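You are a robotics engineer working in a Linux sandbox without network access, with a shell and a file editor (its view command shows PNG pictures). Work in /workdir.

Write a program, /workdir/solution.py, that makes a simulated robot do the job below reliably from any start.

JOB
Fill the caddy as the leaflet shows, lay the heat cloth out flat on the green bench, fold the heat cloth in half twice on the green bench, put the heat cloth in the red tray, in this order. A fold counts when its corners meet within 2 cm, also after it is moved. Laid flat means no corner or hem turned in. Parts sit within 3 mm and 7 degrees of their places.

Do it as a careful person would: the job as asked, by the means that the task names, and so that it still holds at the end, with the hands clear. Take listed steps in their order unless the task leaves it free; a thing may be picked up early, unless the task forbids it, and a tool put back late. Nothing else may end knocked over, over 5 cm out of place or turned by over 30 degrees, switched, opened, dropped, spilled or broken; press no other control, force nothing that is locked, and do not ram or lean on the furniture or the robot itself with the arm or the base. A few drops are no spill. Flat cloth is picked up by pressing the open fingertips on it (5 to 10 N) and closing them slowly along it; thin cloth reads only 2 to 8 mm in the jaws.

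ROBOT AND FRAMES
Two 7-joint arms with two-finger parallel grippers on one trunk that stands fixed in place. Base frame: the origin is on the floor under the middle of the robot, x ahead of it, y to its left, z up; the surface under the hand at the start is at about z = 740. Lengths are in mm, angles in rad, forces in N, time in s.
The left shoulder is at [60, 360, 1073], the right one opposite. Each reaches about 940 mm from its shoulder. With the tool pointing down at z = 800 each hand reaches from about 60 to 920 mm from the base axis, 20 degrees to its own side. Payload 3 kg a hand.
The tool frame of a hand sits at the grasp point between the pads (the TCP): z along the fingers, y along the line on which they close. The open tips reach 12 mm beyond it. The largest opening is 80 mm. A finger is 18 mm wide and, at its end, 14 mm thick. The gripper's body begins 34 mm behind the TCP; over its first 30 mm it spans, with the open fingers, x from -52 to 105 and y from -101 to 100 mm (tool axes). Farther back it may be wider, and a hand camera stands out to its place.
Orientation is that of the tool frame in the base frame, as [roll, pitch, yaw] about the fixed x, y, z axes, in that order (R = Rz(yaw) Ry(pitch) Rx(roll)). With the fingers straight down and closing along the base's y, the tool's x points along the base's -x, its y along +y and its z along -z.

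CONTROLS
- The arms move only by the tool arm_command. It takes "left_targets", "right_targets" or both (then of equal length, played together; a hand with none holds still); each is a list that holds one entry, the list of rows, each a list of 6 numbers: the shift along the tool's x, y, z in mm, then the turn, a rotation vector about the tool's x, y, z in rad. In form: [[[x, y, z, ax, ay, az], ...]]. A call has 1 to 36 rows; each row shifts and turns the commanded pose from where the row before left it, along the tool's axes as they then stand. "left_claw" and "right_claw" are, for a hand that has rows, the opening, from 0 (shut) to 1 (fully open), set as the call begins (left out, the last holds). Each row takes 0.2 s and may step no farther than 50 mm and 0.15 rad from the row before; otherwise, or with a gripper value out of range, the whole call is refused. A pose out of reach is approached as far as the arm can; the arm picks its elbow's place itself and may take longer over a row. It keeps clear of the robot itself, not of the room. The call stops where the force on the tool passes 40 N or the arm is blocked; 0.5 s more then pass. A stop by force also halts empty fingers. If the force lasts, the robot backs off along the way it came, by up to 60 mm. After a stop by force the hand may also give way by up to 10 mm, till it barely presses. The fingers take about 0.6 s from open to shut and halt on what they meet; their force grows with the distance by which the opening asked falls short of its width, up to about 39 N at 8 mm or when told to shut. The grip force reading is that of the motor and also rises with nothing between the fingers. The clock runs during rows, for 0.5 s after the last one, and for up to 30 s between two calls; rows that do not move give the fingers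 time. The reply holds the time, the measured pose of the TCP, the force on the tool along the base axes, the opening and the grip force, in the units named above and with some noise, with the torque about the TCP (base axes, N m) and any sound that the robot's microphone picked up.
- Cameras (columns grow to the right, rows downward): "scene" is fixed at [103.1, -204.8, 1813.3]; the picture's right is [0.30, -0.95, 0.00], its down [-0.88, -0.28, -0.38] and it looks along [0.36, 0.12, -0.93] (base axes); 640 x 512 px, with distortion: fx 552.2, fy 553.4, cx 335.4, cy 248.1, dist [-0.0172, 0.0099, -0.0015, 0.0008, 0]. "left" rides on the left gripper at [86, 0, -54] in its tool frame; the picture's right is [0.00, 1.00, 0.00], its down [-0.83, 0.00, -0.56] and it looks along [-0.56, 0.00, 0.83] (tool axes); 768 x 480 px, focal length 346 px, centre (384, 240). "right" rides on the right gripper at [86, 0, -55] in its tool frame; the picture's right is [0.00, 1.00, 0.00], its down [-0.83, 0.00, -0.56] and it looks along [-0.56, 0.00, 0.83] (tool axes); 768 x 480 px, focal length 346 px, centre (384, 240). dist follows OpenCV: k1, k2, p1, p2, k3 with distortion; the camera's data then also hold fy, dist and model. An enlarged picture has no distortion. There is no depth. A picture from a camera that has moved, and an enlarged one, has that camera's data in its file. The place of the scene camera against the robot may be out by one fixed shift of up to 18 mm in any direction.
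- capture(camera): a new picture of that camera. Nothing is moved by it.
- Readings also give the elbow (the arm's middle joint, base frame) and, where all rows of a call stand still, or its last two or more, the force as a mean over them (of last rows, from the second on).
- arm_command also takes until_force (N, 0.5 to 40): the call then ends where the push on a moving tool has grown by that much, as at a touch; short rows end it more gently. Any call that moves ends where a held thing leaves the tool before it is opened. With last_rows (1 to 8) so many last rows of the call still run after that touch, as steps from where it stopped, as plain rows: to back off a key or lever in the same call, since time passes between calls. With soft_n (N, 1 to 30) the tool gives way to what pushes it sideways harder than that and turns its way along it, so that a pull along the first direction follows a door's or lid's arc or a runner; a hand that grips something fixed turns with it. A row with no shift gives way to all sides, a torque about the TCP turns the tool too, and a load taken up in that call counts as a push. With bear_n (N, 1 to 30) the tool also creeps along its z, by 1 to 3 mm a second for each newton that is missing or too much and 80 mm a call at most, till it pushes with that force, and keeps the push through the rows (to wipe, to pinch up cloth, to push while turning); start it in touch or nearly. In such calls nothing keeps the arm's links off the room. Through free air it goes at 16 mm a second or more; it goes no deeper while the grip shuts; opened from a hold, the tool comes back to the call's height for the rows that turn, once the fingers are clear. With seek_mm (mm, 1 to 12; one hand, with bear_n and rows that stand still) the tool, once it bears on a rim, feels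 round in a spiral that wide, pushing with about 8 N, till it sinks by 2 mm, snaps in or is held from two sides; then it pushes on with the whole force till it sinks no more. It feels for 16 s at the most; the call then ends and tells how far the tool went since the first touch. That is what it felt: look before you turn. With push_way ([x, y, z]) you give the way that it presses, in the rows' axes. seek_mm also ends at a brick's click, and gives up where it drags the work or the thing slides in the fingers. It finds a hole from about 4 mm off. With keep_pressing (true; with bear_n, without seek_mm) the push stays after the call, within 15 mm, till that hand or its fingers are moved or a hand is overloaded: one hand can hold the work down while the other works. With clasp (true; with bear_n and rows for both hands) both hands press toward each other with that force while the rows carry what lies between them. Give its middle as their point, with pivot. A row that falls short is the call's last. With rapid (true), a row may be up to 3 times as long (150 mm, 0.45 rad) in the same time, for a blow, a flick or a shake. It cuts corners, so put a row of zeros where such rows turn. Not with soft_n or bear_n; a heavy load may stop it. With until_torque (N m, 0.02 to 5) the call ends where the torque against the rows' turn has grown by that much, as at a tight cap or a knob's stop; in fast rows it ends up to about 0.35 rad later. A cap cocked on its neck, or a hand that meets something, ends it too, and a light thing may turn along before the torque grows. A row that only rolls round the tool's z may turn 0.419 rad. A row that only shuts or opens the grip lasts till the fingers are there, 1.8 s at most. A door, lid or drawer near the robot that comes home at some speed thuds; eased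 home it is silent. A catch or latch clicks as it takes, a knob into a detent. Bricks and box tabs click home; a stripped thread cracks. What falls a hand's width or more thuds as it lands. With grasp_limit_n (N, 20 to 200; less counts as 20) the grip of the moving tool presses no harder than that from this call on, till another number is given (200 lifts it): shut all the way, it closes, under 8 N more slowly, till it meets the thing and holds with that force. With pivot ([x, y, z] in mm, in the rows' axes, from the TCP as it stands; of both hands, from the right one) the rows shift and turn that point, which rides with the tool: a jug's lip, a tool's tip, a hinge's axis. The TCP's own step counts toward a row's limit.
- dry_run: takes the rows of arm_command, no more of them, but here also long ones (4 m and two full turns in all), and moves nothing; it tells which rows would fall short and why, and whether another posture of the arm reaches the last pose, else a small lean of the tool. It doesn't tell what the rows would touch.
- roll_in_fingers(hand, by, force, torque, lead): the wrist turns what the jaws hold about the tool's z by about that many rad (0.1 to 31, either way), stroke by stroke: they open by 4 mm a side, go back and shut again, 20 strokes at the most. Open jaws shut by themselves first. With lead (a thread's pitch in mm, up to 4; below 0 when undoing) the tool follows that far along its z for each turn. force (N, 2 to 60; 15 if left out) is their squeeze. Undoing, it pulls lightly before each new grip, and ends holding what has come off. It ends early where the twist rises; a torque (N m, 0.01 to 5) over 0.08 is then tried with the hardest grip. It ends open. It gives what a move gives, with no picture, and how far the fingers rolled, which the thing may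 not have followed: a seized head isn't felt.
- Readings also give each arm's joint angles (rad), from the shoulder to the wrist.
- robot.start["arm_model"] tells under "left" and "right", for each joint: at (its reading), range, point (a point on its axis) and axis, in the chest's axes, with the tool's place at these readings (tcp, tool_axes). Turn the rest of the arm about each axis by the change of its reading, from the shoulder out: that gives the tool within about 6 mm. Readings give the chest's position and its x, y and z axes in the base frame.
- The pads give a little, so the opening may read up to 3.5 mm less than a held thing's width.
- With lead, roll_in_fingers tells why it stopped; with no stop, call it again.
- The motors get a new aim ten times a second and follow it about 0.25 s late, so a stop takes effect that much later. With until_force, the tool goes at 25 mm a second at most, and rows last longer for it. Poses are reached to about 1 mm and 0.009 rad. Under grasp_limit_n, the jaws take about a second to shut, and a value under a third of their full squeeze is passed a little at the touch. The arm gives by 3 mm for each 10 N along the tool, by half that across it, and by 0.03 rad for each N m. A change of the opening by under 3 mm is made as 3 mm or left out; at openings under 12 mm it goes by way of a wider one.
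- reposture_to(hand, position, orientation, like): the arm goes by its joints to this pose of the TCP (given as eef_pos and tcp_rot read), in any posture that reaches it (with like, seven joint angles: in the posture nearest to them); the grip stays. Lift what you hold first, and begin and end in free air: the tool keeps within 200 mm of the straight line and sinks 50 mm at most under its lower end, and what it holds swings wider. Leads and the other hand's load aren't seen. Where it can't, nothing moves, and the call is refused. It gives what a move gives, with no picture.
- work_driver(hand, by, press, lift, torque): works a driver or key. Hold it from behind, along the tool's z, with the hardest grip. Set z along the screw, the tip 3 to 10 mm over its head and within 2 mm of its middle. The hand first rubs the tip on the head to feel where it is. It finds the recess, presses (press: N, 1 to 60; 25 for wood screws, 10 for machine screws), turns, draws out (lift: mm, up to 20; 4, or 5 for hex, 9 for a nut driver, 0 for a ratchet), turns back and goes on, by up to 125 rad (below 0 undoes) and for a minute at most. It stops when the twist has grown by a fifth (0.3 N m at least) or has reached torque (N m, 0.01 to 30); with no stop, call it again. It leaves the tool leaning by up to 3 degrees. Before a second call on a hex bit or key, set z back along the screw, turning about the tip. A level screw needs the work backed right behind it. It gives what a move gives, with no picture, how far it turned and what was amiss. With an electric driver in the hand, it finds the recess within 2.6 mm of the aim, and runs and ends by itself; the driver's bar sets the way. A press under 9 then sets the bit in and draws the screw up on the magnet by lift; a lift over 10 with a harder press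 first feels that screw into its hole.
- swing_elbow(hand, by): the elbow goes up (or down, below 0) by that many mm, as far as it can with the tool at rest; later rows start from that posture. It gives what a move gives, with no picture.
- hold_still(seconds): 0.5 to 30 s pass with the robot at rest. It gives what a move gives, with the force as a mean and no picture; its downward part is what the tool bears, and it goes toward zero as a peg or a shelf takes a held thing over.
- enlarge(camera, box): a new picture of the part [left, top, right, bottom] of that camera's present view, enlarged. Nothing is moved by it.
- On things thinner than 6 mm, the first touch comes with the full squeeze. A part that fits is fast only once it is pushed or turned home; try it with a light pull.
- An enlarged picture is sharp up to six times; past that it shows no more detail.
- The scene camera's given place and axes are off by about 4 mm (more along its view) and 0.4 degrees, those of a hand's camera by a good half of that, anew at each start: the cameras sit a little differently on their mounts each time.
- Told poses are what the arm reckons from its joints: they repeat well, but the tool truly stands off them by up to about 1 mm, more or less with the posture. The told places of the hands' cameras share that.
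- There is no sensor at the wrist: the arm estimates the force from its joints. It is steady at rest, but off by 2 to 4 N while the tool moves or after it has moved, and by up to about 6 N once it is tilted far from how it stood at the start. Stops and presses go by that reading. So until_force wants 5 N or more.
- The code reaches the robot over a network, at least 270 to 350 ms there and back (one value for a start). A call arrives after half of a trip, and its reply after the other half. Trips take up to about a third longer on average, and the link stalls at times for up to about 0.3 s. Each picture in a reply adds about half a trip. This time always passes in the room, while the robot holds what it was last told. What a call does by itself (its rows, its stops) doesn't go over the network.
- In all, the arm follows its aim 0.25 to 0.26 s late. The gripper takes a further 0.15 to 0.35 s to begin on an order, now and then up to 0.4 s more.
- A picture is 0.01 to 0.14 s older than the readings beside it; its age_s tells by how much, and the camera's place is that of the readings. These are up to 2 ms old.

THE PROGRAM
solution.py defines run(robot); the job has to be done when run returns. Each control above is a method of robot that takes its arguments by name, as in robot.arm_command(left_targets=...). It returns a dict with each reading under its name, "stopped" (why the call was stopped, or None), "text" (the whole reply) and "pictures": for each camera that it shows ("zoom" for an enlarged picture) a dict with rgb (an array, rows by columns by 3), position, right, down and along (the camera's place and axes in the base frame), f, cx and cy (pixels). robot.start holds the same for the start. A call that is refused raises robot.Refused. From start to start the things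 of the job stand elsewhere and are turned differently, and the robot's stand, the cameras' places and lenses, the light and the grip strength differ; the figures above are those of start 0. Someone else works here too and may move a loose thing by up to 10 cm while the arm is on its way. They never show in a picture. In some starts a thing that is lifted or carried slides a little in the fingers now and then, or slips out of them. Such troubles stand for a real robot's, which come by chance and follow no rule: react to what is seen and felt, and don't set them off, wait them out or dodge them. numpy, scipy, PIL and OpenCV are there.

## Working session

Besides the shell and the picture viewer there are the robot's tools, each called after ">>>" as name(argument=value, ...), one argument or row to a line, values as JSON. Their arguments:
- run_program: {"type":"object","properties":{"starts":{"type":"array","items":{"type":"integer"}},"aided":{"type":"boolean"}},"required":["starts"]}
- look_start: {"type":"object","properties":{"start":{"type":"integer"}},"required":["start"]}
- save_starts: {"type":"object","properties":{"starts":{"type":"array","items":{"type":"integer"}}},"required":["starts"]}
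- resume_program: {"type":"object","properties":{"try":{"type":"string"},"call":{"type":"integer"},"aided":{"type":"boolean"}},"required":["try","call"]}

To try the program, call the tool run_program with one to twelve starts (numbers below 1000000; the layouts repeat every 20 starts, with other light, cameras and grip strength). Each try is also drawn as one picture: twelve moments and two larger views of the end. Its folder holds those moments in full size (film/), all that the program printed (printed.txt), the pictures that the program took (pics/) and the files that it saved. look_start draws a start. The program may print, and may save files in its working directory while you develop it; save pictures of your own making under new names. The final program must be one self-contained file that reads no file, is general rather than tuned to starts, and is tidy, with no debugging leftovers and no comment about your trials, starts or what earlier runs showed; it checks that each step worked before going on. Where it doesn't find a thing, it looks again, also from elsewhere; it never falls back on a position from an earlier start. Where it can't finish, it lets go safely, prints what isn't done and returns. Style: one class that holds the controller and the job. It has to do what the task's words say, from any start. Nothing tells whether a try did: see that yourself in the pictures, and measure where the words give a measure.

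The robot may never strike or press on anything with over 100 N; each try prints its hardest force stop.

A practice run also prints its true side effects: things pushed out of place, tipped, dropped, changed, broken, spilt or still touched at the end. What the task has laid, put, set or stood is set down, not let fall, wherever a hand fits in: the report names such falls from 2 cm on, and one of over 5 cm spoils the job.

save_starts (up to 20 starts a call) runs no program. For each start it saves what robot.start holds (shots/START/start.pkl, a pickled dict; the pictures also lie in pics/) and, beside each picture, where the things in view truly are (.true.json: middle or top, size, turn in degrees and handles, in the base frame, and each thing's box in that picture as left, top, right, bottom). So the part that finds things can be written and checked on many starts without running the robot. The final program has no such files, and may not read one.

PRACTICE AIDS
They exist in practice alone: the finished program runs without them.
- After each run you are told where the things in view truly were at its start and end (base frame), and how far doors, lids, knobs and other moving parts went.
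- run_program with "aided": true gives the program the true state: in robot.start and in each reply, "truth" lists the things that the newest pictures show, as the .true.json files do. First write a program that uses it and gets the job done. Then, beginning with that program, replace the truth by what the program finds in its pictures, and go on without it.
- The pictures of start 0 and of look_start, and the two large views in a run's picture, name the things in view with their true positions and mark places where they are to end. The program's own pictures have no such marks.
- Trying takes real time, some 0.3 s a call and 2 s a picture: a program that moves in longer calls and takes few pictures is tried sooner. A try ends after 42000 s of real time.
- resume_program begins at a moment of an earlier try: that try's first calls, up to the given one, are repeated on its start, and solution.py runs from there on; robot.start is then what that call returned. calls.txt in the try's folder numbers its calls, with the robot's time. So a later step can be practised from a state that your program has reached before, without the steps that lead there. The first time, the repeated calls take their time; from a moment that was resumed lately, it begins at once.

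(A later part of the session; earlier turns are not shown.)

```bash
cd /workdir; cat src/60_cloth.py
```

```text
    # ------------------------------------------------------------ handling the cloth

    def free_room(self, cells):
        """How far places are from the things on the bench and from its edge."""
        return np.minimum(self.room_at(cells), -gap(self.bench, cells))

    def spot_cloth(self):
        """The rough place of the cloth, from wide views."""
        cells = grid((150, -700), (1000, 700), 5)
        views = [self.look_from(place, 1230) for place in ((520, 150), (520, -80))]
        for view, thing in product(views, self.things()):
            hide(view, thing)
        mask = largest(heap(views, cells, self.bench))
        return cells[mask].mean(0) if mask.any() else self.tray[:2]

    def see_tray(self):
        """Measure the tray's place again, with the right camera; at first also that end of the bench."""
        views = [self.look_from(self.tray[:2] + shift, 1230, hand='right') for shift in ((30, 250), (30, 0))]
        if self.tray_home is None:
            self.cameras['right'].cast = views[0].cast = views[1].cast = colour_cast(views)
            self.bench = box((0, 0, 0), (self.bench[:, 0].min(), find_bench(views)[:, 1].min()), self.bench.max(0))
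        self.tray = find_tray(views, self.bench)

    def align_camera(self, hand):
        """Correct the place of a hand's camera, by looking down at the bench both ways round."""
        place = (SHOULDERS[hand][:2] + (420, 0)) * (1, 0.45)
        yaw = bearing(place - SHOULDERS[hand][:2])
        views = [self.look_from(place, 1230, 34, yaw + turn, hand=hand) for turn in (90, -90)]
        shift = mounting_shift(views, grid(place - 300, place + 300, 1.5))
        self.note('aligned', hand, shift)
        self.cameras[hand].error[:2] += shift

    def viewer(self, place):
        """The hand whose camera looks best at a place."""
        return 'left' if norm(place - self.tray[:2]) > 170 else 'right'

    def see_cloth(self, place):
        """The cloth from three places above it. Follows it if it is not where it was expected."""
        for _ in range(4):
            hand = self.viewer(place)
            yaw = LOOKING[hand]
            views = [self.look_from(place + turned(offset, yaw), 1230, pitch, yaw, at(place, BENCH), 255, hand)
                     for *offset, pitch in ((150, -115, 46), (150, 115, 46), (20, 0, 34))]
            for view, thing in product(views, self.things()):
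                hide(view, thing)
            cells = grid(place - 260, place + 260, 1.25)
            cloth = find_cloth(views, cells, gap(self.bench, cells) < -3)
            self.note('cloth', cloth and (cloth.centre, cloth.share))
            if cloth is None:
                place = self.spot_cloth()
                continue
            cloth.views = views
            middle = (cloth.outline.min(0) + cloth.outline.max(0)) / 2
            if norm(middle - place) < 20 or norm(cloth.outline - place).max() < 250:
                break
            place = middle
        if cloth is None:
            raise Unfinished('the cloth was not found')
        return cloth

    def has_cloth(self, hand):
        return 0.9 < self.width(hand) < 13

    def approach(self, plans):
        """Bring the open hands over the pinches of the first plan that the arms can follow.

        Gives that plan, with the hands' way back.
        """
        for hand in SHOULDERS:
            self.park(hand)
        for plan in plans:
            paths = {hand: self.way(hand, self.pose(hand), raised(pose, 880), 960) for hand, pose in plan.poses.items()}
            rows, onward = self.steps(paths, 40), getattr(plan, 'paths', plan.poses)
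            if hands_apart(rows) and self.can_follow(
                    {hand: np.vstack([paths[hand], pose, onward[hand]]) for hand, pose in plan.poses.items()}):
                plan.back = dict(zip(paths, self.steps(paths, 48)[::-1].swapaxes(0, 1)))
                if self.move(paths, opening={hand: pinch.opening for hand, pinch in plan.pinches.items()}, rest=1):
                    return plan
                for hand in SHOULDERS:
                    self.park(hand)
        return None

    def touch(self, poses, heights):
        """Lower hands over the cloth's heights to their poses on the bench, the last bit slowly."""
        def above(rises):
            return {hand: [pose + (0, 0, rise, 0, 0, 0) for rise in rises(hand)] for hand, pose in poses.items()}

        if not self.move(above(lambda hand: [8 + heights[hand]]), step=15):
            return False
        self.move(above(lambda hand: [4, 2.8, 1.8, 0.8, 0, -0.6, -1.2]), step=4, until_force=25)
        return True

    def pinch(self, poses, heights, force=7):
        """Raise a ridge of cloth between the pressed fingertips, ease off and shut them on it.

        Gives the hands that then hold it.
        """
        if not self.touch(poses, heights):
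            return []
        self.grip(poses, None, rows=3, bear_n=force)
        pressed = {hand: self.pose(hand) for hand in poses}
        self.grip(poses, np.clip(0.42 * min(map(self.width, poses)), 14, 20), rows=2, bear_n=force)
        rise = 2.0 if self.readings['stopped'] else 2 + 0.3 * force  # a stop takes the give out of the arms
        self.move({hand: pose + (0, 0, rise, 0, 0, 0) for hand, pose in pressed.items()}, step=4, rest=2)
        self.shut(poses)
        return [hand for hand in poses if self.has_cloth(hand)]

    def shut(self, hands):
        """Shut the fingers. Those that halt with little force get a new start."""
        for last in (False, False, True):
            self.grip(hands, 0, rows=2)
            self.note('pinch', [(h, self.pose(h)[2].round(1), self.width(h), self.readings[h + '_finger_force']) for h in hands])
            hands = [hand for hand in hands if self.readings[hand + '_finger_force'] < 9]
            if last or not hands:
                break
            self.grip(hands, 13, rows=2)

    def undo_pinch(self, poses, opening):
        """Open the fingers and lift them a little. A ridge that they held is drawn flat again."""
        holding = {hand: pose for hand, pose in poses.items() if self.has_cloth(hand)}
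        if holding:
            self.grip(holding, 13, rows=2)
            self.touch(holding, dict.fromkeys(holding, -4))
            self.grip(holding, None, rows=3, bear_n=7)
            self.grip(holding, opening, rows=2, bear_n=7)
        self.move({hand: self.pose(hand) + (0, 0, 20, 0, 0, 0) for hand in poses}, step=6)
        self.grip(poses, opening, rows=3)

    def release(self, hands, opening=36):
        """Let go of the cloth and rise from it slowly."""
        self.grip(hands, opening, rows=2)
        self.rise(hands)

    def rise(self, hands):
        self.move({hand: [self.pose(hand) + (0, 0, 15, 0, 0, 0)] for hand in hands}, step=5)
        self.move({hand: [raised(self.pose(hand), 900)] for hand in hands}, step=22)

    def lift_cloth(self, paths):
        """Lift the cloth along the paths, slowly at first. False if it was lost or the way was barred."""
        return (self.move({hand: path[0] for hand, path in paths.items()}, step=22)
                and self.move({hand: path[1:] for hand, path in paths.items()}, rest=1)
                and all(map(self.has_cloth, paths)))

    def lay_with_both(self, hem_side, flip):
        """Stretch the cloth that hangs from both hands and lay it on the work square, turned over if asked.

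        The pinched hem is on its far side (1) or its near one (-1).
        """
        def swing(place, height, span):
            return swinging_paths(self.poses(), [(*place, height, turn, span)])

        middle, turn = self.square[:2], self.square[2]
        loose = self.move(swing(middle, HANG, CLOTH - 2 * INSET + 8), step=2.5, until_force=6)
        span = station_of(self.poses())[4] - (0 if loose else 12)
        self.note('taut', span, [(self.width(h), self.force(h)) for h in SHOULDERS])
        if not all(map(self.has_cloth, SHOULDERS)):
            return
        hem = across(heading(turn)) * np.linspace(-CLOTH / 2, CLOTH / 2, 11)[:, None]
        way = -hem_side if flip else hem_side
        for side, reach, aside, most in product((way, -way), range(124, 0, -12), (0, -20), (430, 380)):
            ahead = heading(turn) * side
            end = placed((reach * side, aside), self.square)
            run = next((run for run in range(most, 330, -10) if self.room_at(end - ahead * run + hem).min() > 5), 330)
            start = swing(end - ahead * run, HANG - 15, span)
            paths = {hand: laying_path(hand, pose[:2], pose[3], -ahead * run, 1066, self.obstacles(), pose[4] * (span < 260))
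                     for hand, pose in facing((*end, 900, turn, span)).items()}
            if all(path is not None for path in paths.values()) and self.can_follow(
                    {hand: np.vstack([start[hand], path]) for hand, path in paths.items()}):
                self.note('lay', side, reach, run, aside, side != hem_side)
                if self.move(start, step=30):
                    self.lay(paths, side == hem_side)
                return

    def lay(self, paths, hem_ahead):
        """Let the hanging cloth come to rest at the start of the paths, lay it down along them, and let go.

        A pinched hem that is ahead would fall under the cloth. So it is drawn out and pressed flat.
        """
        if (self.move({hand: path[0] for hand, path in paths.items()}, step=30, rest=3)
                and self.move({hand: path[1:3] for hand, path in paths.items()}, step=20)
                and self.move({hand: path[3:-1] for hand, path in paths.items()})):
            self.move({hand: path[-1] for hand, path in paths.items()}, step=10)
            self.note('laid', [self.width(h) for h in paths])
            if hem_ahead:
                ends = {hand: path[-1] - (0, 0, 5, 0, 0, 0) for hand, path in paths.items()}
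                self.undo_pinch(ends, 54)
                self.grip(ends, 0, rows=2)
                self.move({hand: smoothing_path(end, unit((end - paths[hand][-2])[:2])) for hand, end in ends.items()},
                          step=4, until_force=25)
            else:
                self.grip(paths, 36, rows=2)
            self.rise(paths)

    def lay_with_one(self, hand):
        """Lift the cloth by one point and lay it across the work square. If that fails, let it sink there."""
        self.park(OTHER[hand])
        self.lift_cloth(lifting_paths({hand: self.pose(hand)}, self.square))
        middle, angles = self.square[:2], self.square[2] + np.array([45, -45, 20, -20, 0]) * (1 if hand == 'left' else -1)
        paths = (laying_path(hand, middle + heading(angle) * reach, angle, -400 * heading(angle), 1200, self.obstacles())
                 for reach in range(190, 0, -30) for angle in angles)
        for path in islice((path for path in paths if path is not None and self.can_follow({hand: path})), 1):
            self.lay({hand: path}, False)
        if self.has_cloth(hand):
            self.note('SINK')
            self.travel(hand, air_pose(hand, middle, BENCH + 50, self.pose(hand)[3]), 1000)
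            self.release([hand])

    def put_cloth_down(self):
        """If the cloth is still held, lay it out with one hand."""
        holding = list(filter(self.has_cloth, SHOULDERS))
        if holding:
            self.grip(holding, 0, rows=2)
            self.grip([OTHER[holding[-1]]], 50, rows=2)
            self.lay_with_one(holding[-1])

    def rub(self, cloth, spots, way):
        """Lead shut fingertips along a track over the cloth."""
        plan = self.approach(rubbing_plans(cloth, spots, way, self.obstacles()))
        if plan is None:
            return
        self.show(cloth, plan, 'rub')
        if self.touch(plan.poses, dict.fromkeys(plan.poses, 4)):
            self.move({plan.hand: plan.track}, step=4, until_force=25)
            self.note('rubstop', self.readings['stopped'])
        self.rise(plan.poses)
        self.move(plan.back)
        self.note('rubbed', self.truth())

    def relay(self, cloth, holds, flip=False):
        """Take the cloth by one or two of its holds and lay it out, turned over if asked.

        Gives the pinches by which it was held, or None if it was left as it lay, since one missed.
        """
        for hold in holds:
            hold.worth *= 0.6 ** sum(norm(hold.place - spot) < 45 for spot in self.avoided)
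            hold.vain = cloth.share < 0.7 and any(norm(hold.place - spot) < 55 for spot in self.released)
        plan = self.approach(spreading_plans(cloth, holds, self.square, self.obstacles()))
        if plan is None:
            raise Unfinished('the cloth is out of reach')
        self.show(cloth, plan, ('FLIP ' if flip else '') + ' '.join(f'{p.kind[:2]}{p.worth:.1f}' for h, p in sorted(plan.pinches.items())))
        self.note('kinds', {hand: pinch.kind for hand, pinch in plan.pinches.items()})
        hands = self.pinch(plan.poses, {hand: 0.6 * height_near(cloth, pose[:2], 25) for hand, pose in plan.poses.items()})
        if len(hands) < len(plan.poses) and not (hands and len(self.avoided) > 3):
            self.avoided += [pinch.place for hand, pinch in plan.pinches.items() if hand not in hands]
            self.undo_pinch(plan.poses, 36)
            self.rise(plan.poses)
            self.move(plan.back)
            return None
        if len(hands) == 2 and self.lift_cloth(plan.paths):
            *middle, _, angle, _ = station_of(plan.poses)
            self.lay_with_both(1 if (middle - cloth.centre) @ heading(angle) > 0 else -1, flip)
        self.put_cloth_down()
        self.released = [self.pose(hand)[:2] for hand in hands]
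        self.avoided = [self.pose(hand)[:2] for hand in hands if plan.pinches[hand].kind == 'hem']
        return plan.pinches

    def unfold(self, place, spread):
        """Open a fold that went wrong and lies at a pose, by the top layer.

        It is taken farthest from the crease, or at most a spread nearer.
        """
        self.make_room()
        cloth = self.see_cloth(place[:2])
        holds = find_holds(cloth, deep=True)
        depths = [hold.place @ heading(place[2]) + 15 * (hold.angle > 125) for hold in holds]
        with suppress(Unfinished):
            self.relay(cloth, [hold for hold, depth in zip(holds, depths) if depth < min(depths) + spread])

    def spread_cloth(self):
        """Lay the cloth out and rub it smooth till it lies flat.

        It is held by ever better holds, and at last by two corners. Where that opens nothing, two layers may
        have been held, and the next holds are deep. A steep tent is pressed open. What is turned in underneath is
        left to trail once more; if it stays, the cloth is laid the other side up, where it can be stroked open.
        """
        def tries(flaw):
            return [old for old in rubbed if norm(flaw.place - old.place) < 30 and flaw.way @ old.way > 0.3
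                    and max(flaw.lack, flaw.height) > 0.7 * max(old.lack, old.height)]

        def chances(flaw):
            if not flipped and (flat and flaw.lack < 7 and flaw.height < 14 if flaw.tent else flaw.height < 9):
                return 0
            return 1 if flat or flaw.lack < 5 else 3 if flaw.height > 11 else 2

        place, rubbed, hung, share, flip, flipped = self.spot_cloth(), [], 0, 0, False, False
        for _ in range(80):
            cloth = self.see_cloth(place)
            place, flaws = cloth.centre, find_flaws(cloth)
            self.note('flaws', is_flat(cloth), [(f.place.round(), round(f.lack), round(f.height), round(f.thickness), 'T' * bool(f.tent), len(tries(f))) for f in flaws])
            worst = max(flaws, key=lambda flaw: flaw.lack, default=None)
            lack = worst.lack if worst else 0
            nearly = cloth.share > 0.8 and lack < 75
            flat = is_flat(cloth) and lack < 13 and all(flaw.height < 25 for flaw in flaws)
            due = [flaw for flaw in flaws if len(tries(flaw)) < chances(flaw)]
            if nearly and due and len(rubbed) < 12 and (hung or flat):
                flaw = min(due, key=lambda flaw: len(tries(flaw)))
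                flaw.stroked = not tries(flaw)[-1].stroked if tries(flaw) and flipped else flip or not flaw.tent
                self.rub(cloth, stroking(flaw) if flaw.stroked else pressing(flaw), flaw.way)
                rubbed.append(flaw)
            elif flat:
                self.show(cloth, None, 'FLAT')
                return cloth
            else:
                pressed_in = bool(worst and tries(worst) and (lack < 30 or worst.height < 12))
                flip = nearly and hung + pressed_in > 1
                deep = abs(cloth.share - share) < 0.04 and share < 0.7
                holds = find_holds(cloth, deep)
                for hold in holds:
                    hold.worth *= 0.75 if nearly and lack > 9 and (hold.place - worst.place) @ worst.way > -60 else 1
                pinches = self.relay(cloth, holds, flip)
                if pinches:
                    corners = [pinch.place for pinch in pinches.values() if pinch.kind == 'corner']
                    wide = len(corners) == 2 and norm(corners[0] - corners[1]) > 245 and cloth.share > 0.45
                    place, rubbed, hung = self.square[:2], [], 1 if flip else hung + (wide and not deep or nearly)
                    share, flipped = 0 if deep else cloth.share, flipped or flip
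        raise Unfinished('the cloth could not be laid flat')
```

```bash
cd /workdir; cat src/70_fold.py
```

```text
    # ------------------------------------------------------------ folding the cloth

    def lead(self, paths, step, rest):
        """Lead the held cloth along paths. False if it was lost or the way was barred.

        A light grip may be reported as lost while the cloth is still between the fingers; then the move goes on.
        Where an arm falls short, it goes on with its elbow raised.
        """
        for _ in range(12):
            rows = self.steps(paths, step)
            if not all(map(self.has_cloth, paths)):
                break
            if self.move(paths, step=step, rest=rest):
                return True
            if 'out of reach' in self.readings['text']:
                for hand in paths:
                    self.raise_elbow(hand)
            elif 'left the tool' not in self.readings['text']:
                break
            reached = norm(rows - list(map(self.pose, paths))).sum(1).argmin()
            paths = dict(zip(paths, rows[min(reached + 1, len(rows) - 1):].swapaxes(0, 1)))
        return False

    def lay_folded(self, paths, legs):
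        """Lead the held cloth along paths, in legs of (poses, step, rest). False if it was lost or the way was barred."""
        first = 0
        for count, step, rest in legs:
            if not self.lead({hand: path[first:first + count] for hand, path in paths.items()}, step, rest):
                self.put_cloth_down()
                return False
            first += count
        return True

    def halve(self, cloth):
        """Make the first fold: lift the cloth by its middle line and lay the hanging halves down together.

        Gives the pose at which it was laid, which points at the crease. None if it failed.
        """
        hands = list(SHOULDERS)
        held = unit(sum((place - cloth.centre for place in self.released), np.zeros(2)))
        plan = self.approach(halving_plans(find_middles(cloth)[0], held, self.free_room, self.obstacles()))
        self.show(cloth, plan, 'HALVE')
        if plan is None:
            self.relay(cloth, find_holds(cloth))
            return None
        self.note('halve to', plan.place, self.mark('inner', plan.below))
        if len(self.pinch(plan.poses, dict.fromkeys(hands, 4))) < 2:
            self.undo_pinch(plan.poses, 45)
            self.rise(hands)
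            self.move(plan.back)
            return None
        if not self.lay_folded(plan.paths, ((1, 15, 0), (2, 25, 4), (2, 35, 0), (2, 18, 0))):
            return None
        self.grip(hands, 30, rows=2)
        self.move({hand: path[7] for hand, path in plan.paths.items()}, step=5)
        self.grip(hands, 0, rows=2)
        self.move({hand: path[8:] for hand, path in plan.paths.items()}, step=3)
        self.note('ironed', self.truth(), [self.width(h) for h in hands])
        self.release(hands, 14)
        return plan.place

    def loosen(self, hand):
        """Ease the grip on a ridge of cloth till it is light."""
        for _ in range(3):
            for opening in (12, 4.4):
                self.grip([hand], opening, rows=3)
                self.readings = self.robot.hold_still(seconds=1.5)
            self.note('soft', self.width(hand), self.readings[hand + '_finger_force'])
            if self.readings[hand + '_finger_force'] < 14:
                break

    def quarter(self, cloth, crease):
        """Make the second fold, with one hand at the first crease, where a pinch takes both layers.

        The grip is light, so that the layers can settle on each other.
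        It ends beside the tray's own place and points at it. Gives the plan, or None if it failed.
        """
        hands, (middle, inward) = ['right'], side_toward(cloth, crease)
        tracks = drawing_tracks(self.bench, self.tray_home, self.room_at)
        plan = self.approach(islice(quartering_plans(middle, inward, tracks, self.obstacles()), 60))
        self.show(cloth, plan, 'QUARTER')
        if plan is None:
            return None
        self.note('quarter to', plan.place, plan.poses['right'], plan.lay[0], self.mark('lower', plan.poses['right'][3] - plan.lay[-1][3] + plan.place[2], plan))
        for nearer, force in ((0, 7), (4, 9), (7, 7)):
            poses = {'right': plan.poses['right'] - np.r_[inward * nearer, 0, 0, 0, 0]}
            if self.pinch(poses, {'right': 10}, force) and 2.8 < self.width('right') < 6.5:
                break
            self.undo_pinch(poses, 42)
        else:
            self.rise(hands)
            return None
        self.loosen('right')
        legs = (2, 16, 0), (1, 25, 6), (len(plan.lay) - 13, 12, 2), (12, 15, 0), (5, 4, 3)
        if not self.lay_folded(plan.paths, legs):
            return None
        self.stack(0)
        self.release(hands, 18)
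        self.note('quartered', self.truth())
        return plan

    def in_tray(self, points):
        return np.abs(turned(points - self.tray[:2], -self.tray[2])).max() < 118

    def see_corner(self, corner, hand):
        """How ragged a loose corner of the folded cloth is, from straight above."""
        view = self.look_from(corner.place, 1230, 34, LOOKING[hand], at(corner.place, BENCH), 105, hand)
        for thing in self.things():
            hide(view, thing)
        self.note('ragged', self.nv, corner.place.round(), round(bearing(corner.way)), raggedness(view, corner, 4 * self.in_tray(corner.place)), corner.height)
        return raggedness(view, corner, 4 * self.in_tray(corner.place))

    def see_folded(self, place, layers, most, stroke=True):
        """The cloth that lies at a pose in so many layers, or None if a loose corner is more ragged than the most.

        Loose corners that stand up are first stroked down.
        """
        cloth = self.see_cloth(place[:2])
        self.report(cloth, 2 * CLOTH / layers, place[2])
        if not is_oblong(cloth, 2 * CLOTH / layers):
            return None
        corners = loose_corners(cloth, place[2])
        curls = [corner for corner in corners if stroke and corner.height > 12]
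        for curl in curls:
            flaw = Record(place=curl.place - curl.way * 8, way=curl.way, lack=12)
            self.rub(cloth, stroking(flaw) + (0, 0, layers - 1), curl.way)
        if curls:
            return self.see_folded(place, layers, most, False)
        return cloth if all(self.see_corner(corner, self.viewer(place[:2])) < most for corner in corners) else None

    def stow(self, cloth, angle, twist):
        """Take the folded cloth by the fin at its closed corner, and draw it over the rim into the tray.

        First the tray is brought back, as far as it leaves room for the fingers.
        Gives the pose at which the cloth should then lie, which points at the closed corner.
        """
        corners = fit_quadrangle(cloth.outline)
        corner, outward = corners[(corners @ heading(angle)).argmax()], -side_toward(cloth, angle + twist)[1]
        angle = bearing(outward) - twist
        foot = corner - heading(angle - twist) * 19 - outward * 14
        self.note('fin', foot, 'corner', corner, 'angle', angle)
        self.slide_tray(np.clip(self.tray_home[1] + 136 - min(corner[1], foot[1] + 46 * outward[1]), 0, 52))
        plan = self.approach(stowing_plans(foot, outward, angle, self.tray))
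        self.show(cloth, plan, 'STOW')
        if plan is None:
            return np.append(cloth.centre, angle)
        pose, path = plan.poses['right'], plan.paths['right']
        if self.move({'right': pose + (0, 0, 25, 0, 0, 0)}, step=20) and self.move({'right': pose}, step=5, rest=2):
            for opening, back in ((24, 5), (13, 10)):
                self.move({'right': pose - np.r_[outward * back, 0, 0, 0, 0]}, step=3, opening=opening, rest=1)
            self.move({'right': plan.grip}, step=3, rest=1)
            self.shut(['right'])
            self.note('fin held', self.width('right'), self.truth())
        if self.has_cloth('right') and self.width('right') > 2.8:
            if self.move({'right': path[:-1]}, step=16) and self.has_cloth('right'):
                self.move({'right': path[-1]}, step=6, rest=1)
        self.note('drawn', self.width('right'), self.truth(), path[-1])
        end = self.pose('right')
        angle += end[3] - plan.grip[3]
        self.release(['right'], 18)
        return np.append(end[:2] - heading(angle) * 95, angle)

    def slide_tray(self, aside):
        """Push the tray with the open fingers, till it stands so far to the right of its own place.

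        They push its left wall, or, for a short way back, its right one from outside, leaning away from the hand rail.
        """
        for _ in range(3):
            shift = turned(self.tray_home[:2] - (0, aside) - self.tray[:2], -self.tray[2])[1]
            if abs(shift) < 9:
                return
            way, wall = np.sign(shift), -113 if shift > 0 and self.tray[1] > self.tray_home[1] - 65 else 113
            start, end, clear = (tool_pose(placed((0, wall - 11 * way + y), self.tray), BENCH + 26, self.tray[2] + 90,
                                           18 * (wall < 0)) for y in (-14 * way, shift, shift - 8 * way))
            for hand in SHOULDERS:
                self.park(hand)
            self.reach('right', raised(start, 830), 930, 70)
            if self.move({'right': start}, step=5, until_force=10):
                self.move({'right': [end, clear]}, step=8)
            self.rise(['right'])
            self.see_tray()
            self.note('tray', self.tray, self.tray_home, aside)

    def make_room(self):
        """Slide the tray aside for a while, and choose where to spread the cloth."""
        self.slide_tray(90)
        self.square = work_square(self.free_room, self.obstacles())
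        self.note('square', self.square, self.tray)

    def fold_and_stow(self, cloth):
        """Fold the flat cloth twice and put it in the tray. False as soon as a step has gone wrong."""
        place = self.halve(cloth)
        if place is None:
            return False
        cloth = self.see_folded(place, 2, 26, stroke=False)
        plan = cloth and self.quarter(cloth, place[2])
        if plan:
            place = plan.place
            for moves in range(3):
                cloth = self.see_folded(place, 4, 20, stroke=not moves)
                if cloth is None:
                    break
                if self.in_tray(cloth.outline):
                    return True
                if moves < 2:
                    place = self.stow(cloth, place[2], plan.twist)
        self.unfold(place, 20 if plan else 50)
        return False

    def tidy_cloth(self):
        """Spread the cloth, fold it twice and put it in the tray. After a mishap, spread it anew."""
        self.see_tray()
        for hand in SHOULDERS:
            self.align_camera(hand)
        self.see_tray()
        self.tray_home = self.tray
        self.make_room()
        for attempt in range(8):
            self.note('ATTEMPT', attempt)
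            cloth = self.spread_cloth()
            save_state(self)
            if self.fold_and_stow(cloth):
                return
        raise Unfinished('the cloth is not folded and in the tray')

    def clear_hands(self):
        """Set down whatever is still held, bring the tray back to its place, and take the hands away."""
        if self.square is not None:
            self.put_cloth_down()
            self.slide_tray(0)
        elif self.held and self.holds(self.held):
            self.set_down(self.held, self.pose('left')[4])
        for hand in SHOULDERS:
            self.park(hand)
```

```bash
cd /workdir; cat src/35_cloth_plans.py
```

```text
# ---------------------------------------------------------------- planning for the cloth
# A pinch has a place, an opening, and the direction along which it raises a ridge of cloth.

FINGERTIP = np.array([0.0, 0.0, 12.0])
HANG = 1120.0   # height from which the cloth hangs free
INSET = 25.0    # how far from a corner the fingers take a hem
STAND = 160.0   # x of the front of the robot's own stand


def hem_pinch(cloth, hold, side):
    """The pinch that takes a hold by its hem ahead (side 1) or back (-1). It is worth more on flat cloth.

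    One fingertip stands on the bench, and the other draws the hem up against it.
    """
    hem = hold.hems[int(side < 0)]
    inward = across(hem) * side
    place = hold.place + hem * (hold.angle < 125) * (INSET + max(90 - hold.angle, 0) / 3)
    edge = (cloth.outline - place) @ np.transpose([hem, inward])
    place = place + inward * (15 + 22 * hold.deep + edge[(np.abs(edge) < (11, 6)).all(1), 1].min(initial=0))
    under = place + grid((-7, -7), (8, 30), 7).reshape(-1, 2) @ [hem, inward]
    heights = np.where(value_at(cloth, cloth.mask, under) > 0.5, value_at(cloth, cloth.heights, under), 25)
    return Record(place=place, along=bearing(hem), opening=39, roll=0.0 if hold.deep else 2.0 * side, kind='corner' if hold.angle < 125 else 'hem',
                  worth=hold.worth * np.interp(np.percentile(heights, 70), (5, 12, 25), (1, 0.7, 0.3)))


def hand_points(pose):
    """Points on the bulky parts of a hand."""
    body = [(x, y, -z) for x in (-27, 27) for y in range(-100, 101, 25) for z in (35, 100)]
    rest = [(x, 0, -z) for x in (-52, 106) for z in (48, 100)] + [(*point, -180) for point in ring(58, 12)[0]]
    return pose[:3] + orientation(pose).apply(body + rest)


def hands_apart(rows):
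    """Whether the hands keep clear of each other in each row of their poses."""
    return all(clearance(one, 80, hand_points(other))[0] > 18 for row in rows for one, other in combinations(row, 2))


def bench_poses(hand, place, yaw, roll, opening, points, liked=0.0):
    """The poses with the fingertips on the bench that are in reach and clear, with their costs.

    The best, with room and near the pitch that is liked, come first.
    """
    poses = np.array([
        pose_with(FINGERTIP, at(place, BENCH + np.abs(np.sin(np.radians([pitch, roll]))) @ (9, opening / 2 + 12)),
                  tool_pose(place, 0, yaw, pitch, roll)) for pitch in (0, -8, 8, -16, 16, -24, 24, 32)])
    poses = poses[np.maximum(strain(hand, poses), strain(hand, raised(poses, 900))) < 0]
    rooms = clearance(poses, opening, points[norm(points[:, :2] - place) < 300], closing=True) if len(poses) else []
    return sorted(((pose, 0.25 * abs(pose[4] - liked) + 0.7 * max(15 - room, 0))
                   for pose, room in zip(poses, rooms) if room > 5), key=lambda each: each[1])


def bench_pose(*arguments):
    """The best of these poses, or None, with its cost."""
    return next(iter(bench_poses(*arguments)), (None, np.inf))


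def air_pose(hand, place, height, yaw, wish=(0, 0)):
    """A pose in the air, with its pitch and roll as near to a wish as the arm's reach allows."""
    leans = sorted(product(range(-40, 41, 10), repeat=2), key=lambda lean: np.hypot(*lean))
    poses = np.array([tool_pose(place, height, yaw, *np.add(wish, lean)) for lean in leans])
    return poses[np.maximum(strain(hand, poses), 0).argmin()]


def room_along(path, opening, points):
    """How near the hand comes to any of the points on its way through the poses."""
    return clearance(np.linspace(path[:-1], path[1:], 8).reshape(-1, 6), opening, points).min()


def laying_path(hand, place, yaw, back, height, points, pitch=0.0):
    """The slanting way on which a hand lays hanging cloth down at a place, or None if it has no room.

    It is shallow at first, so that the lower hem trails and is not rolled under.
    """
    for end, _ in bench_poses(hand, place, yaw, 0, 54, points, pitch):
        path = np.array([air_pose(hand, place + back * share, 765 + (height - 765) * rise, yaw, end[4:])
                         for share, rise in ((1, 1), (0.92, 0.96), (0.66, 0.85), (0.45, 0.55), (0.22, 0.26))]
                        + [end + np.r_[10 * unit(back), 13, 0, 0, 0], end + (0, 0, 5, 0, 0, 0)])
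        if room_along(np.vstack([path, raised(end, 900)]), 36, points) > 10:
            return path
    return None


def facing(station):
    """The poses of hands that face each other at a station: (x, y, height, direction, distance).

    When they are close together, their wrists lean apart.
    """
    x, y, height, angle, span = station
    lean = (np.interp(span, (170, 260), (-12, 0)), 0)
    return {hand: air_pose(hand, (x, y) - heading(angle + yaw) * span / 2, height, angle + yaw, lean)
            for hand, yaw in OUTWARD.items()}


def station_of(poses):
    left, right = poses['left'], poses['right']
    return np.r_[(left + right)[:3] / 2, wrap(bearing(left - right) - 90), norm((left - right)[:2])]


def swinging_paths(poses, stations):
    """The ways of both hands from their poses through stations. They come to face each other by the first."""
    stations = np.vstack([station_of(poses), stations])
    paths = {hand: [pose] for hand, pose in poses.items()}
    for index, (start, end) in enumerate(zip(stations, stations[1:])):
        count = int(max(norm(end[:3] - start[:3]) / 90, abs(end[3] - start[3]) / 15)) + 1
        for share in np.arange(1, count + 1) / count:
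            for hand, pose in facing(start + (end - start) * share).items():
                if index == 0:
                    pose[3:] += (1 - share) * (poses[hand] - facing(start)[hand])[3:]
                paths[hand].append(pose)
    return {hand: np.array(path) for hand, path in paths.items()}


def lifting_paths(poses, square):
    """The ways on which one or both hands lift the cloth from their pinches, till it hangs over the work square."""
    poses = {hand: raised(pose, max(pose[2], 860)) for hand, pose in poses.items()}
    if len(poses) == 1:
        return {hand: np.array([pose, air_pose(hand, (pose[:2] + square[:2]) / 2, 1100, pose[3]),
                                air_pose(hand, square[:2], 1200, square[2])]) for hand, pose in poses.items()}
    *middle, _, angle, span = station_of(poses)
    span = min(span, max(span - 20, 150))
    return swinging_paths(poses, [(*(middle + square[:2]) / 2, 1050, angle, span), (*square[:2], HANG, square[2], span)])


def pinch_plans(pinches, points):
    """Ways to make one or two pinches, best first: the pose of each hand, its pinch, and a cost."""
    plans = []
    for hands in (['left', 'right'], ['right', 'left']):
        held = dict(zip(hands, pinches))
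        if len(held) == 2 and unit(held['left'].place - held['right'].place)[1] < -0.1:
            continue
        options = []
        for hand, pinch in held.items():
            other = held.get(OTHER[hand])
            line = bearing(other.place - pinch.place) if other else pinch.along
            natural = OUTWARD[hand] + wrap(line - OUTWARD[hand]) + wrap(pinch.along - line)
            options.append([
                [(pose, cost + 0.08 * abs(turn) * bool(other) + 4 * (wrap(line - OUTWARD[hand] + 20) / 90) ** 2)
                 for pose, cost in bench_poses(hand, pinch.place, natural + turn, pinch.roll * (-1 if turn else 1),
                                               pinch.opening, points)] for turn in (0, -180, 180)])
        for leans in product(*options):
            for choice in sorted(product(*leans), key=lambda choice: sum(cost for _, cost in choice)):
                poses, costs = zip(*choice)
                if len(poses) == 1 or clearance(poses[0], 80, hand_points(poses[1]))[0] > 20:
                    plans.append(Record(poses=dict(zip(hands, poses)), pinches=held, cost=sum(costs)))
                    break
    return sorted(plans, key=lambda plan: plan.cost)


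def spreading_plans(cloth, holds, square, points):
    """Ways to take the cloth by two holds that seem to be on one hem, or else by one hold, best first."""
    firsts, seconds = ([(hold, hem_pinch(cloth, hold, side)) for hold in holds] for side in (1, -1))
    choices = [(pinch.worth - 1, [pinch]) for _, pinch in firsts + seconds]
    for (first, one), (second, other) in product(firsts, seconds):
        hem, span = (second.along - first.along) % (2.0 * len(cloth.outline)), norm(second.place - first.place)
        if hem < CLOTH + 50 and norm(other.place - one.place) > 135:
            choices.append((one.worth + other.worth + np.interp(hem / span, (1.3, 1.8), (0.8, 0)) - (first.vain and second.vain)
                            + np.interp(span, (150, 230, 305, 318, 342, 360), (0, 0.2, 0.25, 0.45, 0.45, -0.4)), [one, other]))
    choices.sort(key=lambda choice: -choice[0])
    for first in range(0, len(choices), 8):
        plans = [(plan.cost - 70 * worth, plan) for worth, pinches in choices[first:first + 8]
                 for plan in pinch_plans(pinches, points)[:3]]
        for _, plan in sorted(plans, key=lambda each: each[0])[:6]:
            yield Record(**vars(plan), paths=lifting_paths(plan.poses, square))


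def pat(ahead, rise):
    """Stations (ahead, rise) at which shut fingertips come down gently to a rise and stay there a while."""
    return [(ahead, rise + more) for more in (2, 1.1, 0.4, 0, 0, 0)]


def track(place, way, stations):
    """The points, with their heights over the bench, of stations (ahead, rise) from a place on."""
    return np.array([np.r_[place + way * ahead, rise] for ahead, rise in stations])


def smoothing_path(pose, way):
    """The way of shut fingertips that presses a hem flat which was let go at a pose, and draws the cloth taut."""
    stations = [(-10, 22), (-12, 12), (-17, 6)] + pat(-20, 0.7) + [(12, 0.9), (12, 0.9)]
    return pose + np.pad(track(0, way, stations), ((0, 0), (0, 3)))


def stroking(flaw):
    """The track of shut fingertips that opens what is turned in on top: a light stroke that lingers on its crease."""
    creases = [spot for spot in (-24, -15, -6, 3, 12) if min(flaw.lack, 20) - 30 < spot < flaw.lack - 3]
    pats = [station for spot in creases for station in pat(spot, 1.4) + [(spot, 3.4)]]
    return track(flaw.place, flaw.way, [(-flaw.lack - 30, 3.4)] + pats + [(flaw.lack + 14, 3.4)])


def pressing(flaw):
    """The track of shut fingertips that draws out a tent or a pleat, which would roll under if stroked.

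    The ridge of a tent is pressed inward and down, first beside the flaw, where it is more open.
    """
    if flaw.lack >= 20:
        return track(flaw.place, flaw.way, [(-20, 12)] + pat(-20, 0.5) + [(min(flaw.lack, 40) - 18, 0.5)])
    ridge, height = min(1.2 * flaw.lack - 18, 0), max(flaw.height, 8)
    press = [(ridge, height + 6), (ridge - 1, height), (0.3 * ridge - 12, 0.55 * height)] + pat(-17, 0.7)
    pull = [(flaw.lack * share - 17, 0.9) for share in (0.25, 0.5, 0.75, 1, 1, 1)]
    return np.vstack([track(flaw.place + flaw.hem * 24, flaw.way, press + [(-17, height + 6)]),
                      track(flaw.place, flaw.way, press + pull)])


def rubbing_plans(cloth, spots, way, points):
    """Ways to lead shut fingertips along a track, best first. Where it can, the other hand pins an open cloth."""
    inside = cloth.cells[grown(cloth.mask, -20)]
    pins = [(inside[norm(inside - spots[0, :2] + turned(way, turn) * distance).argmin()], abs(turn) / 5)
            for turn, distance in product((0, -35, 35), (170, 230)) if cloth.share > 0.7]
    plans = []
    for pin, cost in pins + [(None, 100)]:
        tips = [Record(place=spot, along=bearing(way * side), opening=0, roll=0.0, kind='rub')
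                for spot, side in ((spots[-1, :2], -1), (pin, 1)) if spot is not None]
        for plan in pinch_plans(tips, points)[:3]:
            plan.hand, *others = plan.poses
            plan.track = plan.poses[plan.hand] + np.pad(spots - at(spots[-1], 0), ((0, 0), (0, 3)))
            start = plan.poses[plan.hand] = plan.track[0] + (0, 0, 1.2, 0, 0, 0)
            plan.cost += cost
            if clearance(start, 0, points)[0] > 5 and all(
                    clearance(start, 0, hand_points(plan.poses[other]))[0] > 20 for other in others):
                plans.append(plan)
    return sorted(plans, key=lambda plan: plan.cost)


def halving_paths(poses, place):
    """Each hand's way to lift the cloth, lay it at a pose, and press the new crease forward and flat.

    The way down is shallow at first, so that the hems trail, and then drags the layers no more.
    """
    stations = [(-240, 196), (-240, 171), (-82, 110), (-38, 60), (-7, 20), (0, 7),
                (2, 26), (4, 18), (11, 13), (16, 8), (19, 2), (19, 2), (19, 2), (19, 9)]
    left, right = poses['left'], poses['right']
    middle, turn = (left + right)[:2] / 2, wrap(place[2] + 90 - bearing(left - right), 180)
    return {hand: np.array([pose + (0, 0, 196, 0, 0, 0)] + [
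        np.r_[placed((65 + ahead, 0), place) + turned(pose[:2] - middle, turn), pose[2:] + (rise, turn, 0, 0)]
        for ahead, rise in stations]) for hand, pose in poses.items()}


def ridge_pinch(middle, inward):
    """The pinch that raises a ridge square to a hem."""
    return Record(place=middle + inward * 15, along=bearing(inward), kind='fold', opening=45, roll=0.0)


def halving_plans(middles, held, room_at, points):
    """Ways to pinch both ends of a middle line of the flat cloth and lay it folded at a place, best first.

    The half toward the way held, whose hem the fingers have bent down, is best on top.
    """
    area = np.vstack([ring(1.0, 40, square=True)[0], (0, 0)]) * (CLOTH / 4 + 45, CLOTH / 2) - (45, 0)
    plans = [plan for ends in (middles[::2], middles[1::2])
             for plan in pinch_plans([ridge_pinch(end, unit(other - end)) for end, other in (ends, ends[::-1])], points)]
    for plan in sorted(plans, key=lambda plan: plan.cost):
        facing_angle = bearing(plan.poses['left'] - plan.poses['right']) - 90
        sides = (0, 180) if heading(facing_angle) @ held < 0.5 else (180, 0)
        angles = facing_angle + np.add.outer(sides, (0, -20, 20, -45, 45, -70, 70, 90)).ravel()
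        ways = ((place, halving_paths(plan.poses, place)) for place in resting_places(room_at, area, angles, (500, -70)))
        free = ((place, paths) for place, paths in ways if all(
            strain(hand, path).max() < 0 and room_along(path[2:7], 40, points) > 10 for hand, path in paths.items()))
        for place, paths in islice(free, 4):
            turn = wrap(place[2] - facing_angle, 180)
            yield Record(**vars(plan), place=place, paths=paths, turn=turn, below=place[2] - turn)


def drawing_track(edge, descent, run, turn):
    """Stations (x, y, rise, direction, tilt) that draw a hanging cloth up over the bench's edge at a pose.

    After a descent (ahead, rise, tilt) they run across the bench and turn, with the cloth trailing like a cart.
    """
    skew, turns = 55 * np.sign(turn), np.linspace(0, turn, 8)
    arc = (run, 0) - 183 * np.sign(turn) * across(heading(skew + turns) - heading(skew))
    stations = np.array([(ahead, 0, rise, 0, tilt) for ahead, rise, tilt in descent + [(140, 16, 0)]]
                        + [(*place, 28, angle, 0) for place, angle in zip(arc, turns)]
                        + [(*arc[-1] + heading(turn) * 6, 27, turn, 0)])
    return np.column_stack([placed(stations[:, :2], edge), stations[:, 2:] + (0, edge[2], 0)])


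def drawing_tracks(bench, tray, room_at):
    """Tracks over an edge of the bench that end with the cloth pointing at the tray, with their costs.

    Where the robot's stand leaves no room at the front edge, they go over the right one.
    There the hand tilts, so as to reach out under the hand rail.
    """
    front, right = bench.min(0)
    if front - STAND > 100:
        out = -min(60, (front - STAND) / 2)
        descent = [(out, 265, 0), (out, 31, 0), (out + 15, 16, 0), (20, 16, 0)]
        tracks = [(-0.05 * beside - 0.5 * turn - 0.3 * run, drawing_track((front, tray[1] + beside, 0), descent, run, -turn))
                  for beside, turn in ((400, 70), (370, 70), (345, 65), (330, 60), (315, 55), (300, 50)) for run in (325, 295, 265)]
    else:
        descent = [(130, 265, 0), (50, 255, 80), (-58, 240, 80), (-58, 178, 80), (-100, 140, 60), (-80, 80, 38),
                   (-45, 35, 24), (-10, 22, 18), (50, 16, 0)]
        tracks = [(-0.1 * behind - 0.5 * turn - 0.1 * run, drawing_track((tray[0] + behind, right, 90), descent, run, turn))
                  for behind in (320, 290, 260) for run, turn in ((505, 110), (470, 110), (450, 100), (420, 90))]
    diamond = turned(ring(CLOTH / 4, 16, square=True)[0], 45) - (100, 0)
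    return [(cost + max(10 - min(room_at(placed(diamond, pose)).min() for pose in track[-10:, [0, 1, 3]]), 0), track)
            for cost, track in tracks]


def drawing(track, yaw, side, lean):
    """The poses of a hand along a track, and those that then bend the held corner up into a fin.

    The new crease faces a twist to the left of the way, and for the fin the hand turns to that.
    """
    end, angle, twist = track[-1, :2], track[-1, 3], 45 * side * np.sign(yaw)
    leans = Rotation.from_euler('YZY', [(tilt, yaw, (45 - lean) * side) for tilt in track[:, 4]], degrees=True)
    lay = np.array([pose_with(FINGERTIP, at(place, BENCH + rise), tool_pose(place, 0, *angles + (direction, 0, 0)))
                    for (*place, rise, direction, _), angles in zip(track, leans.as_euler('ZYX', degrees=True))])
    bend = np.array([pose_with(FINGERTIP, at(end + heading(angle + twist) * ahead, BENCH + rise),
                               lay[-1] + np.r_[0, 0, 0, twist, -45 * side, 0] * share)
                     for ahead, rise, share in ((4, 17, 0.25), (8, 10.4, 0.5), (8, 9.4, 0.75), (8, 8.4, 1), (5, 7.4, 1))])
    return Record(lay=lay, bend=bend, twist=twist, place=np.r_[end - heading(angle) * 88, angle])


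def quartering_plans(middle, inward, tracks, points):
    """Ways for the right hand to take a halved cloth by the middle of its crease and lead it along a track, best first.

    The hand begins with a lean away from the cloth, and turns by 45 degrees as it rises. So the cloth hangs flat,
    folded again, with all its corners lowest. Drawn over an edge, its layers stay taut and do not shift on each other.
    """
    spot, plans = middle + inward * 17, []
    for lean, side, turns in product((22, 11, 33, 0), (1, -1), (-360, 0, 360)):
        pinch = pose_with(FINGERTIP, at(spot, BENCH + 3.4), tool_pose(spot, 0, bearing(inward * side) + turns, -lean * side))
        lift = pinch + [np.r_[inward * 30, 120, 0, 10 * side, 0], np.r_[inward * 140, 265, 0, 45 * side, 0]]
        if strain('right', np.vstack([pinch, raised(pinch, 900), lift])).max() > 0 or clearance(pinch, 42, points)[0] < 8:
            continue
        for (cost, track), yaw in product(tracks, (-90, 90)):
            way = drawing(track, yaw, side, lean)
            path = np.vstack([lift, way.lay, way.bend])
            slack = -strain('right', np.vstack([pinch, path])).max()
            cost += abs(way.lay[0, 3] - pinch[3]) / 20 + 2 * abs(lean - 22) - min(slack, 40) / 2 + 20 * side
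            if slack > 0:
                plans.append(Record(**vars(way), poses={'right': pinch}, paths={'right': path}, cost=cost,
                                    pinches={'right': Record(place=spot, along=bearing(inward), opening=42)}))
    return (plan for plan in sorted(plans, key=lambda plan: plan.cost)
            if room_along(np.vstack([plan.lay[-12:], plan.bend[1::3]]), 30, points) > 10)


def stowing_path(grip, angle, tray):
    """The way on which a hand draws the folded cloth, whose diagonal has an angle, square into the tray.

    The cloth trails like a cart, and the hand turns with it. It never hangs, so its layers stay together.
    """
    knots = np.repeat(grip[:2] + grid((-240, -240), (241, 241), 20).reshape(-1, 2), 4, 0)
    corners = tray[2] + np.resize([-135, -45, 45, 135], len(knots))
    shares = np.linspace(0, 1, 21)[:, None, None]
    points = (1 - shares) ** 2 * grip[:2] + 2 * shares * (1 - shares) * knots + shares ** 2 * (tray[:2] + heading(corners) * 80)
    steps, turns, skews = np.diff(points, axis=0), [0 * corners], []
    for step in steps:
        skews.append(wrap(bearing(step.T) - angle - turns[-1]))
        turns.append(turns[-1] + np.degrees(np.sin(np.radians(skews[-1])) * norm(step) / 150))
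    rises = np.minimum(3 + norm(points - grip[:2]), 60)
    paths = grip + np.dstack([points - grip[:2], rises, turns, 0 * points])
    costs = (np.abs(wrap(angle + turns[-1] - corners)) + 0.15 * np.abs(skews).max(0) + 0.02 * norm(steps).sum(0)
             + np.maximum(strain('right', paths.reshape(-1, 6)), 0).reshape(rises.shape).max(0))
    path = paths[1:, costs.argmin()]
    return np.vstack([path, path[-1] + np.r_[heading(corners[costs.argmin()]) * 22, -54, 0, 0, 0]])


def stowing_plans(foot, outward, angle, tray):
    """Ways for the right hand to take the folded cloth by a fin, and to draw it into the tray, best first."""
    plans = []
    for turn in range(-450, 451, 180):
        grip = tool_pose(foot, BENCH + 17.5, bearing(outward) + turn)
        start, path = grip + np.r_[outward * 12, -1.5, 0, 0, 0], stowing_path(grip, angle, tray)
        if clearance(start, 36, tray_points(tray))[0] > 2:
            plans.append(Record(poses={'right': start}, paths={'right': path}, grip=grip,
                                pinches={'right': Record(place=foot, along=bearing(outward) + 90, opening=36)},
                                cost=strain('right', path).max() + 0.3 * np.abs(path[:, 3] - 45).max()))
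    return sorted(plans, key=lambda plan: plan.cost)[:2]


def resting_places(room_at, area, angles, wish):
    """Poses near a wish at which the points of an area have room, best first; early angles are liked better."""
    centres = grid((310, -330), (800, 200), 20).reshape(-1, 2)
    found = []
    for rank, angle in enumerate(angles):
        room = room_at(centres[:, None] + turned(area, angle)).min(1)
        costs = 0.1 * norm(centres - wish) + 2 * rank + np.interp(room, (-200, 15, 35, 70), (700, 40, 8, 0))
        found += [(cost, np.append(centre, angle)) for cost, centre in zip(costs, centres)]
    return [pose for _, pose in sorted(found, key=lambda each: each[0])[:250]]


def work_square(room_at, points):
    """The pose at which the spread cloth has most room while both hands reach its corners."""
    centres = grid((330, -330), (800, 200), 10).reshape(-1, 2)
    area = np.vstack([ring(1.0, 56, square=True)[0], grid((-1, -1), (1.1, 1.1), 0.4).reshape(-1, 2)]) * CLOTH / 2
    spots = {hand: np.array([(-1, y), (1, y)]) * (CLOTH / 2 - INSET) for hand, y in (('left', 1), ('right', -1))}
    found = []
    for angle in range(-30, 31, 5):
        room = room_at(centres[:, None] + turned(area, angle)).min(1)
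        cost = 0.2 * abs(angle) + np.interp(room, (-200, 15, 35, 70), (700, 25, 5, 0))
        for hand, corners in spots.items():
            level = norm(centres[:, None] + turned(corners, angle) - SHOULDERS[hand][:2])
            cost += 0.15 * np.maximum(level.max(1) - 680, 0) + 0.15 * np.maximum(350 - level.min(1), 0)
        found += [(cost[index], np.append(centres[index], angle)) for index in np.argsort(cost)[:40]]

    def full_cost(candidate):
        cost, pose = candidate
        return cost + sum(min(bench_pose(hand, place, OUTWARD[hand] + pose[2], 0, 40, points)[1], 40)
                          for hand, corners in spots.items() for place in placed(corners, pose))

    return min(sorted(found, key=lambda candidate: candidate[0])[:200], key=full_cost)[1]
```

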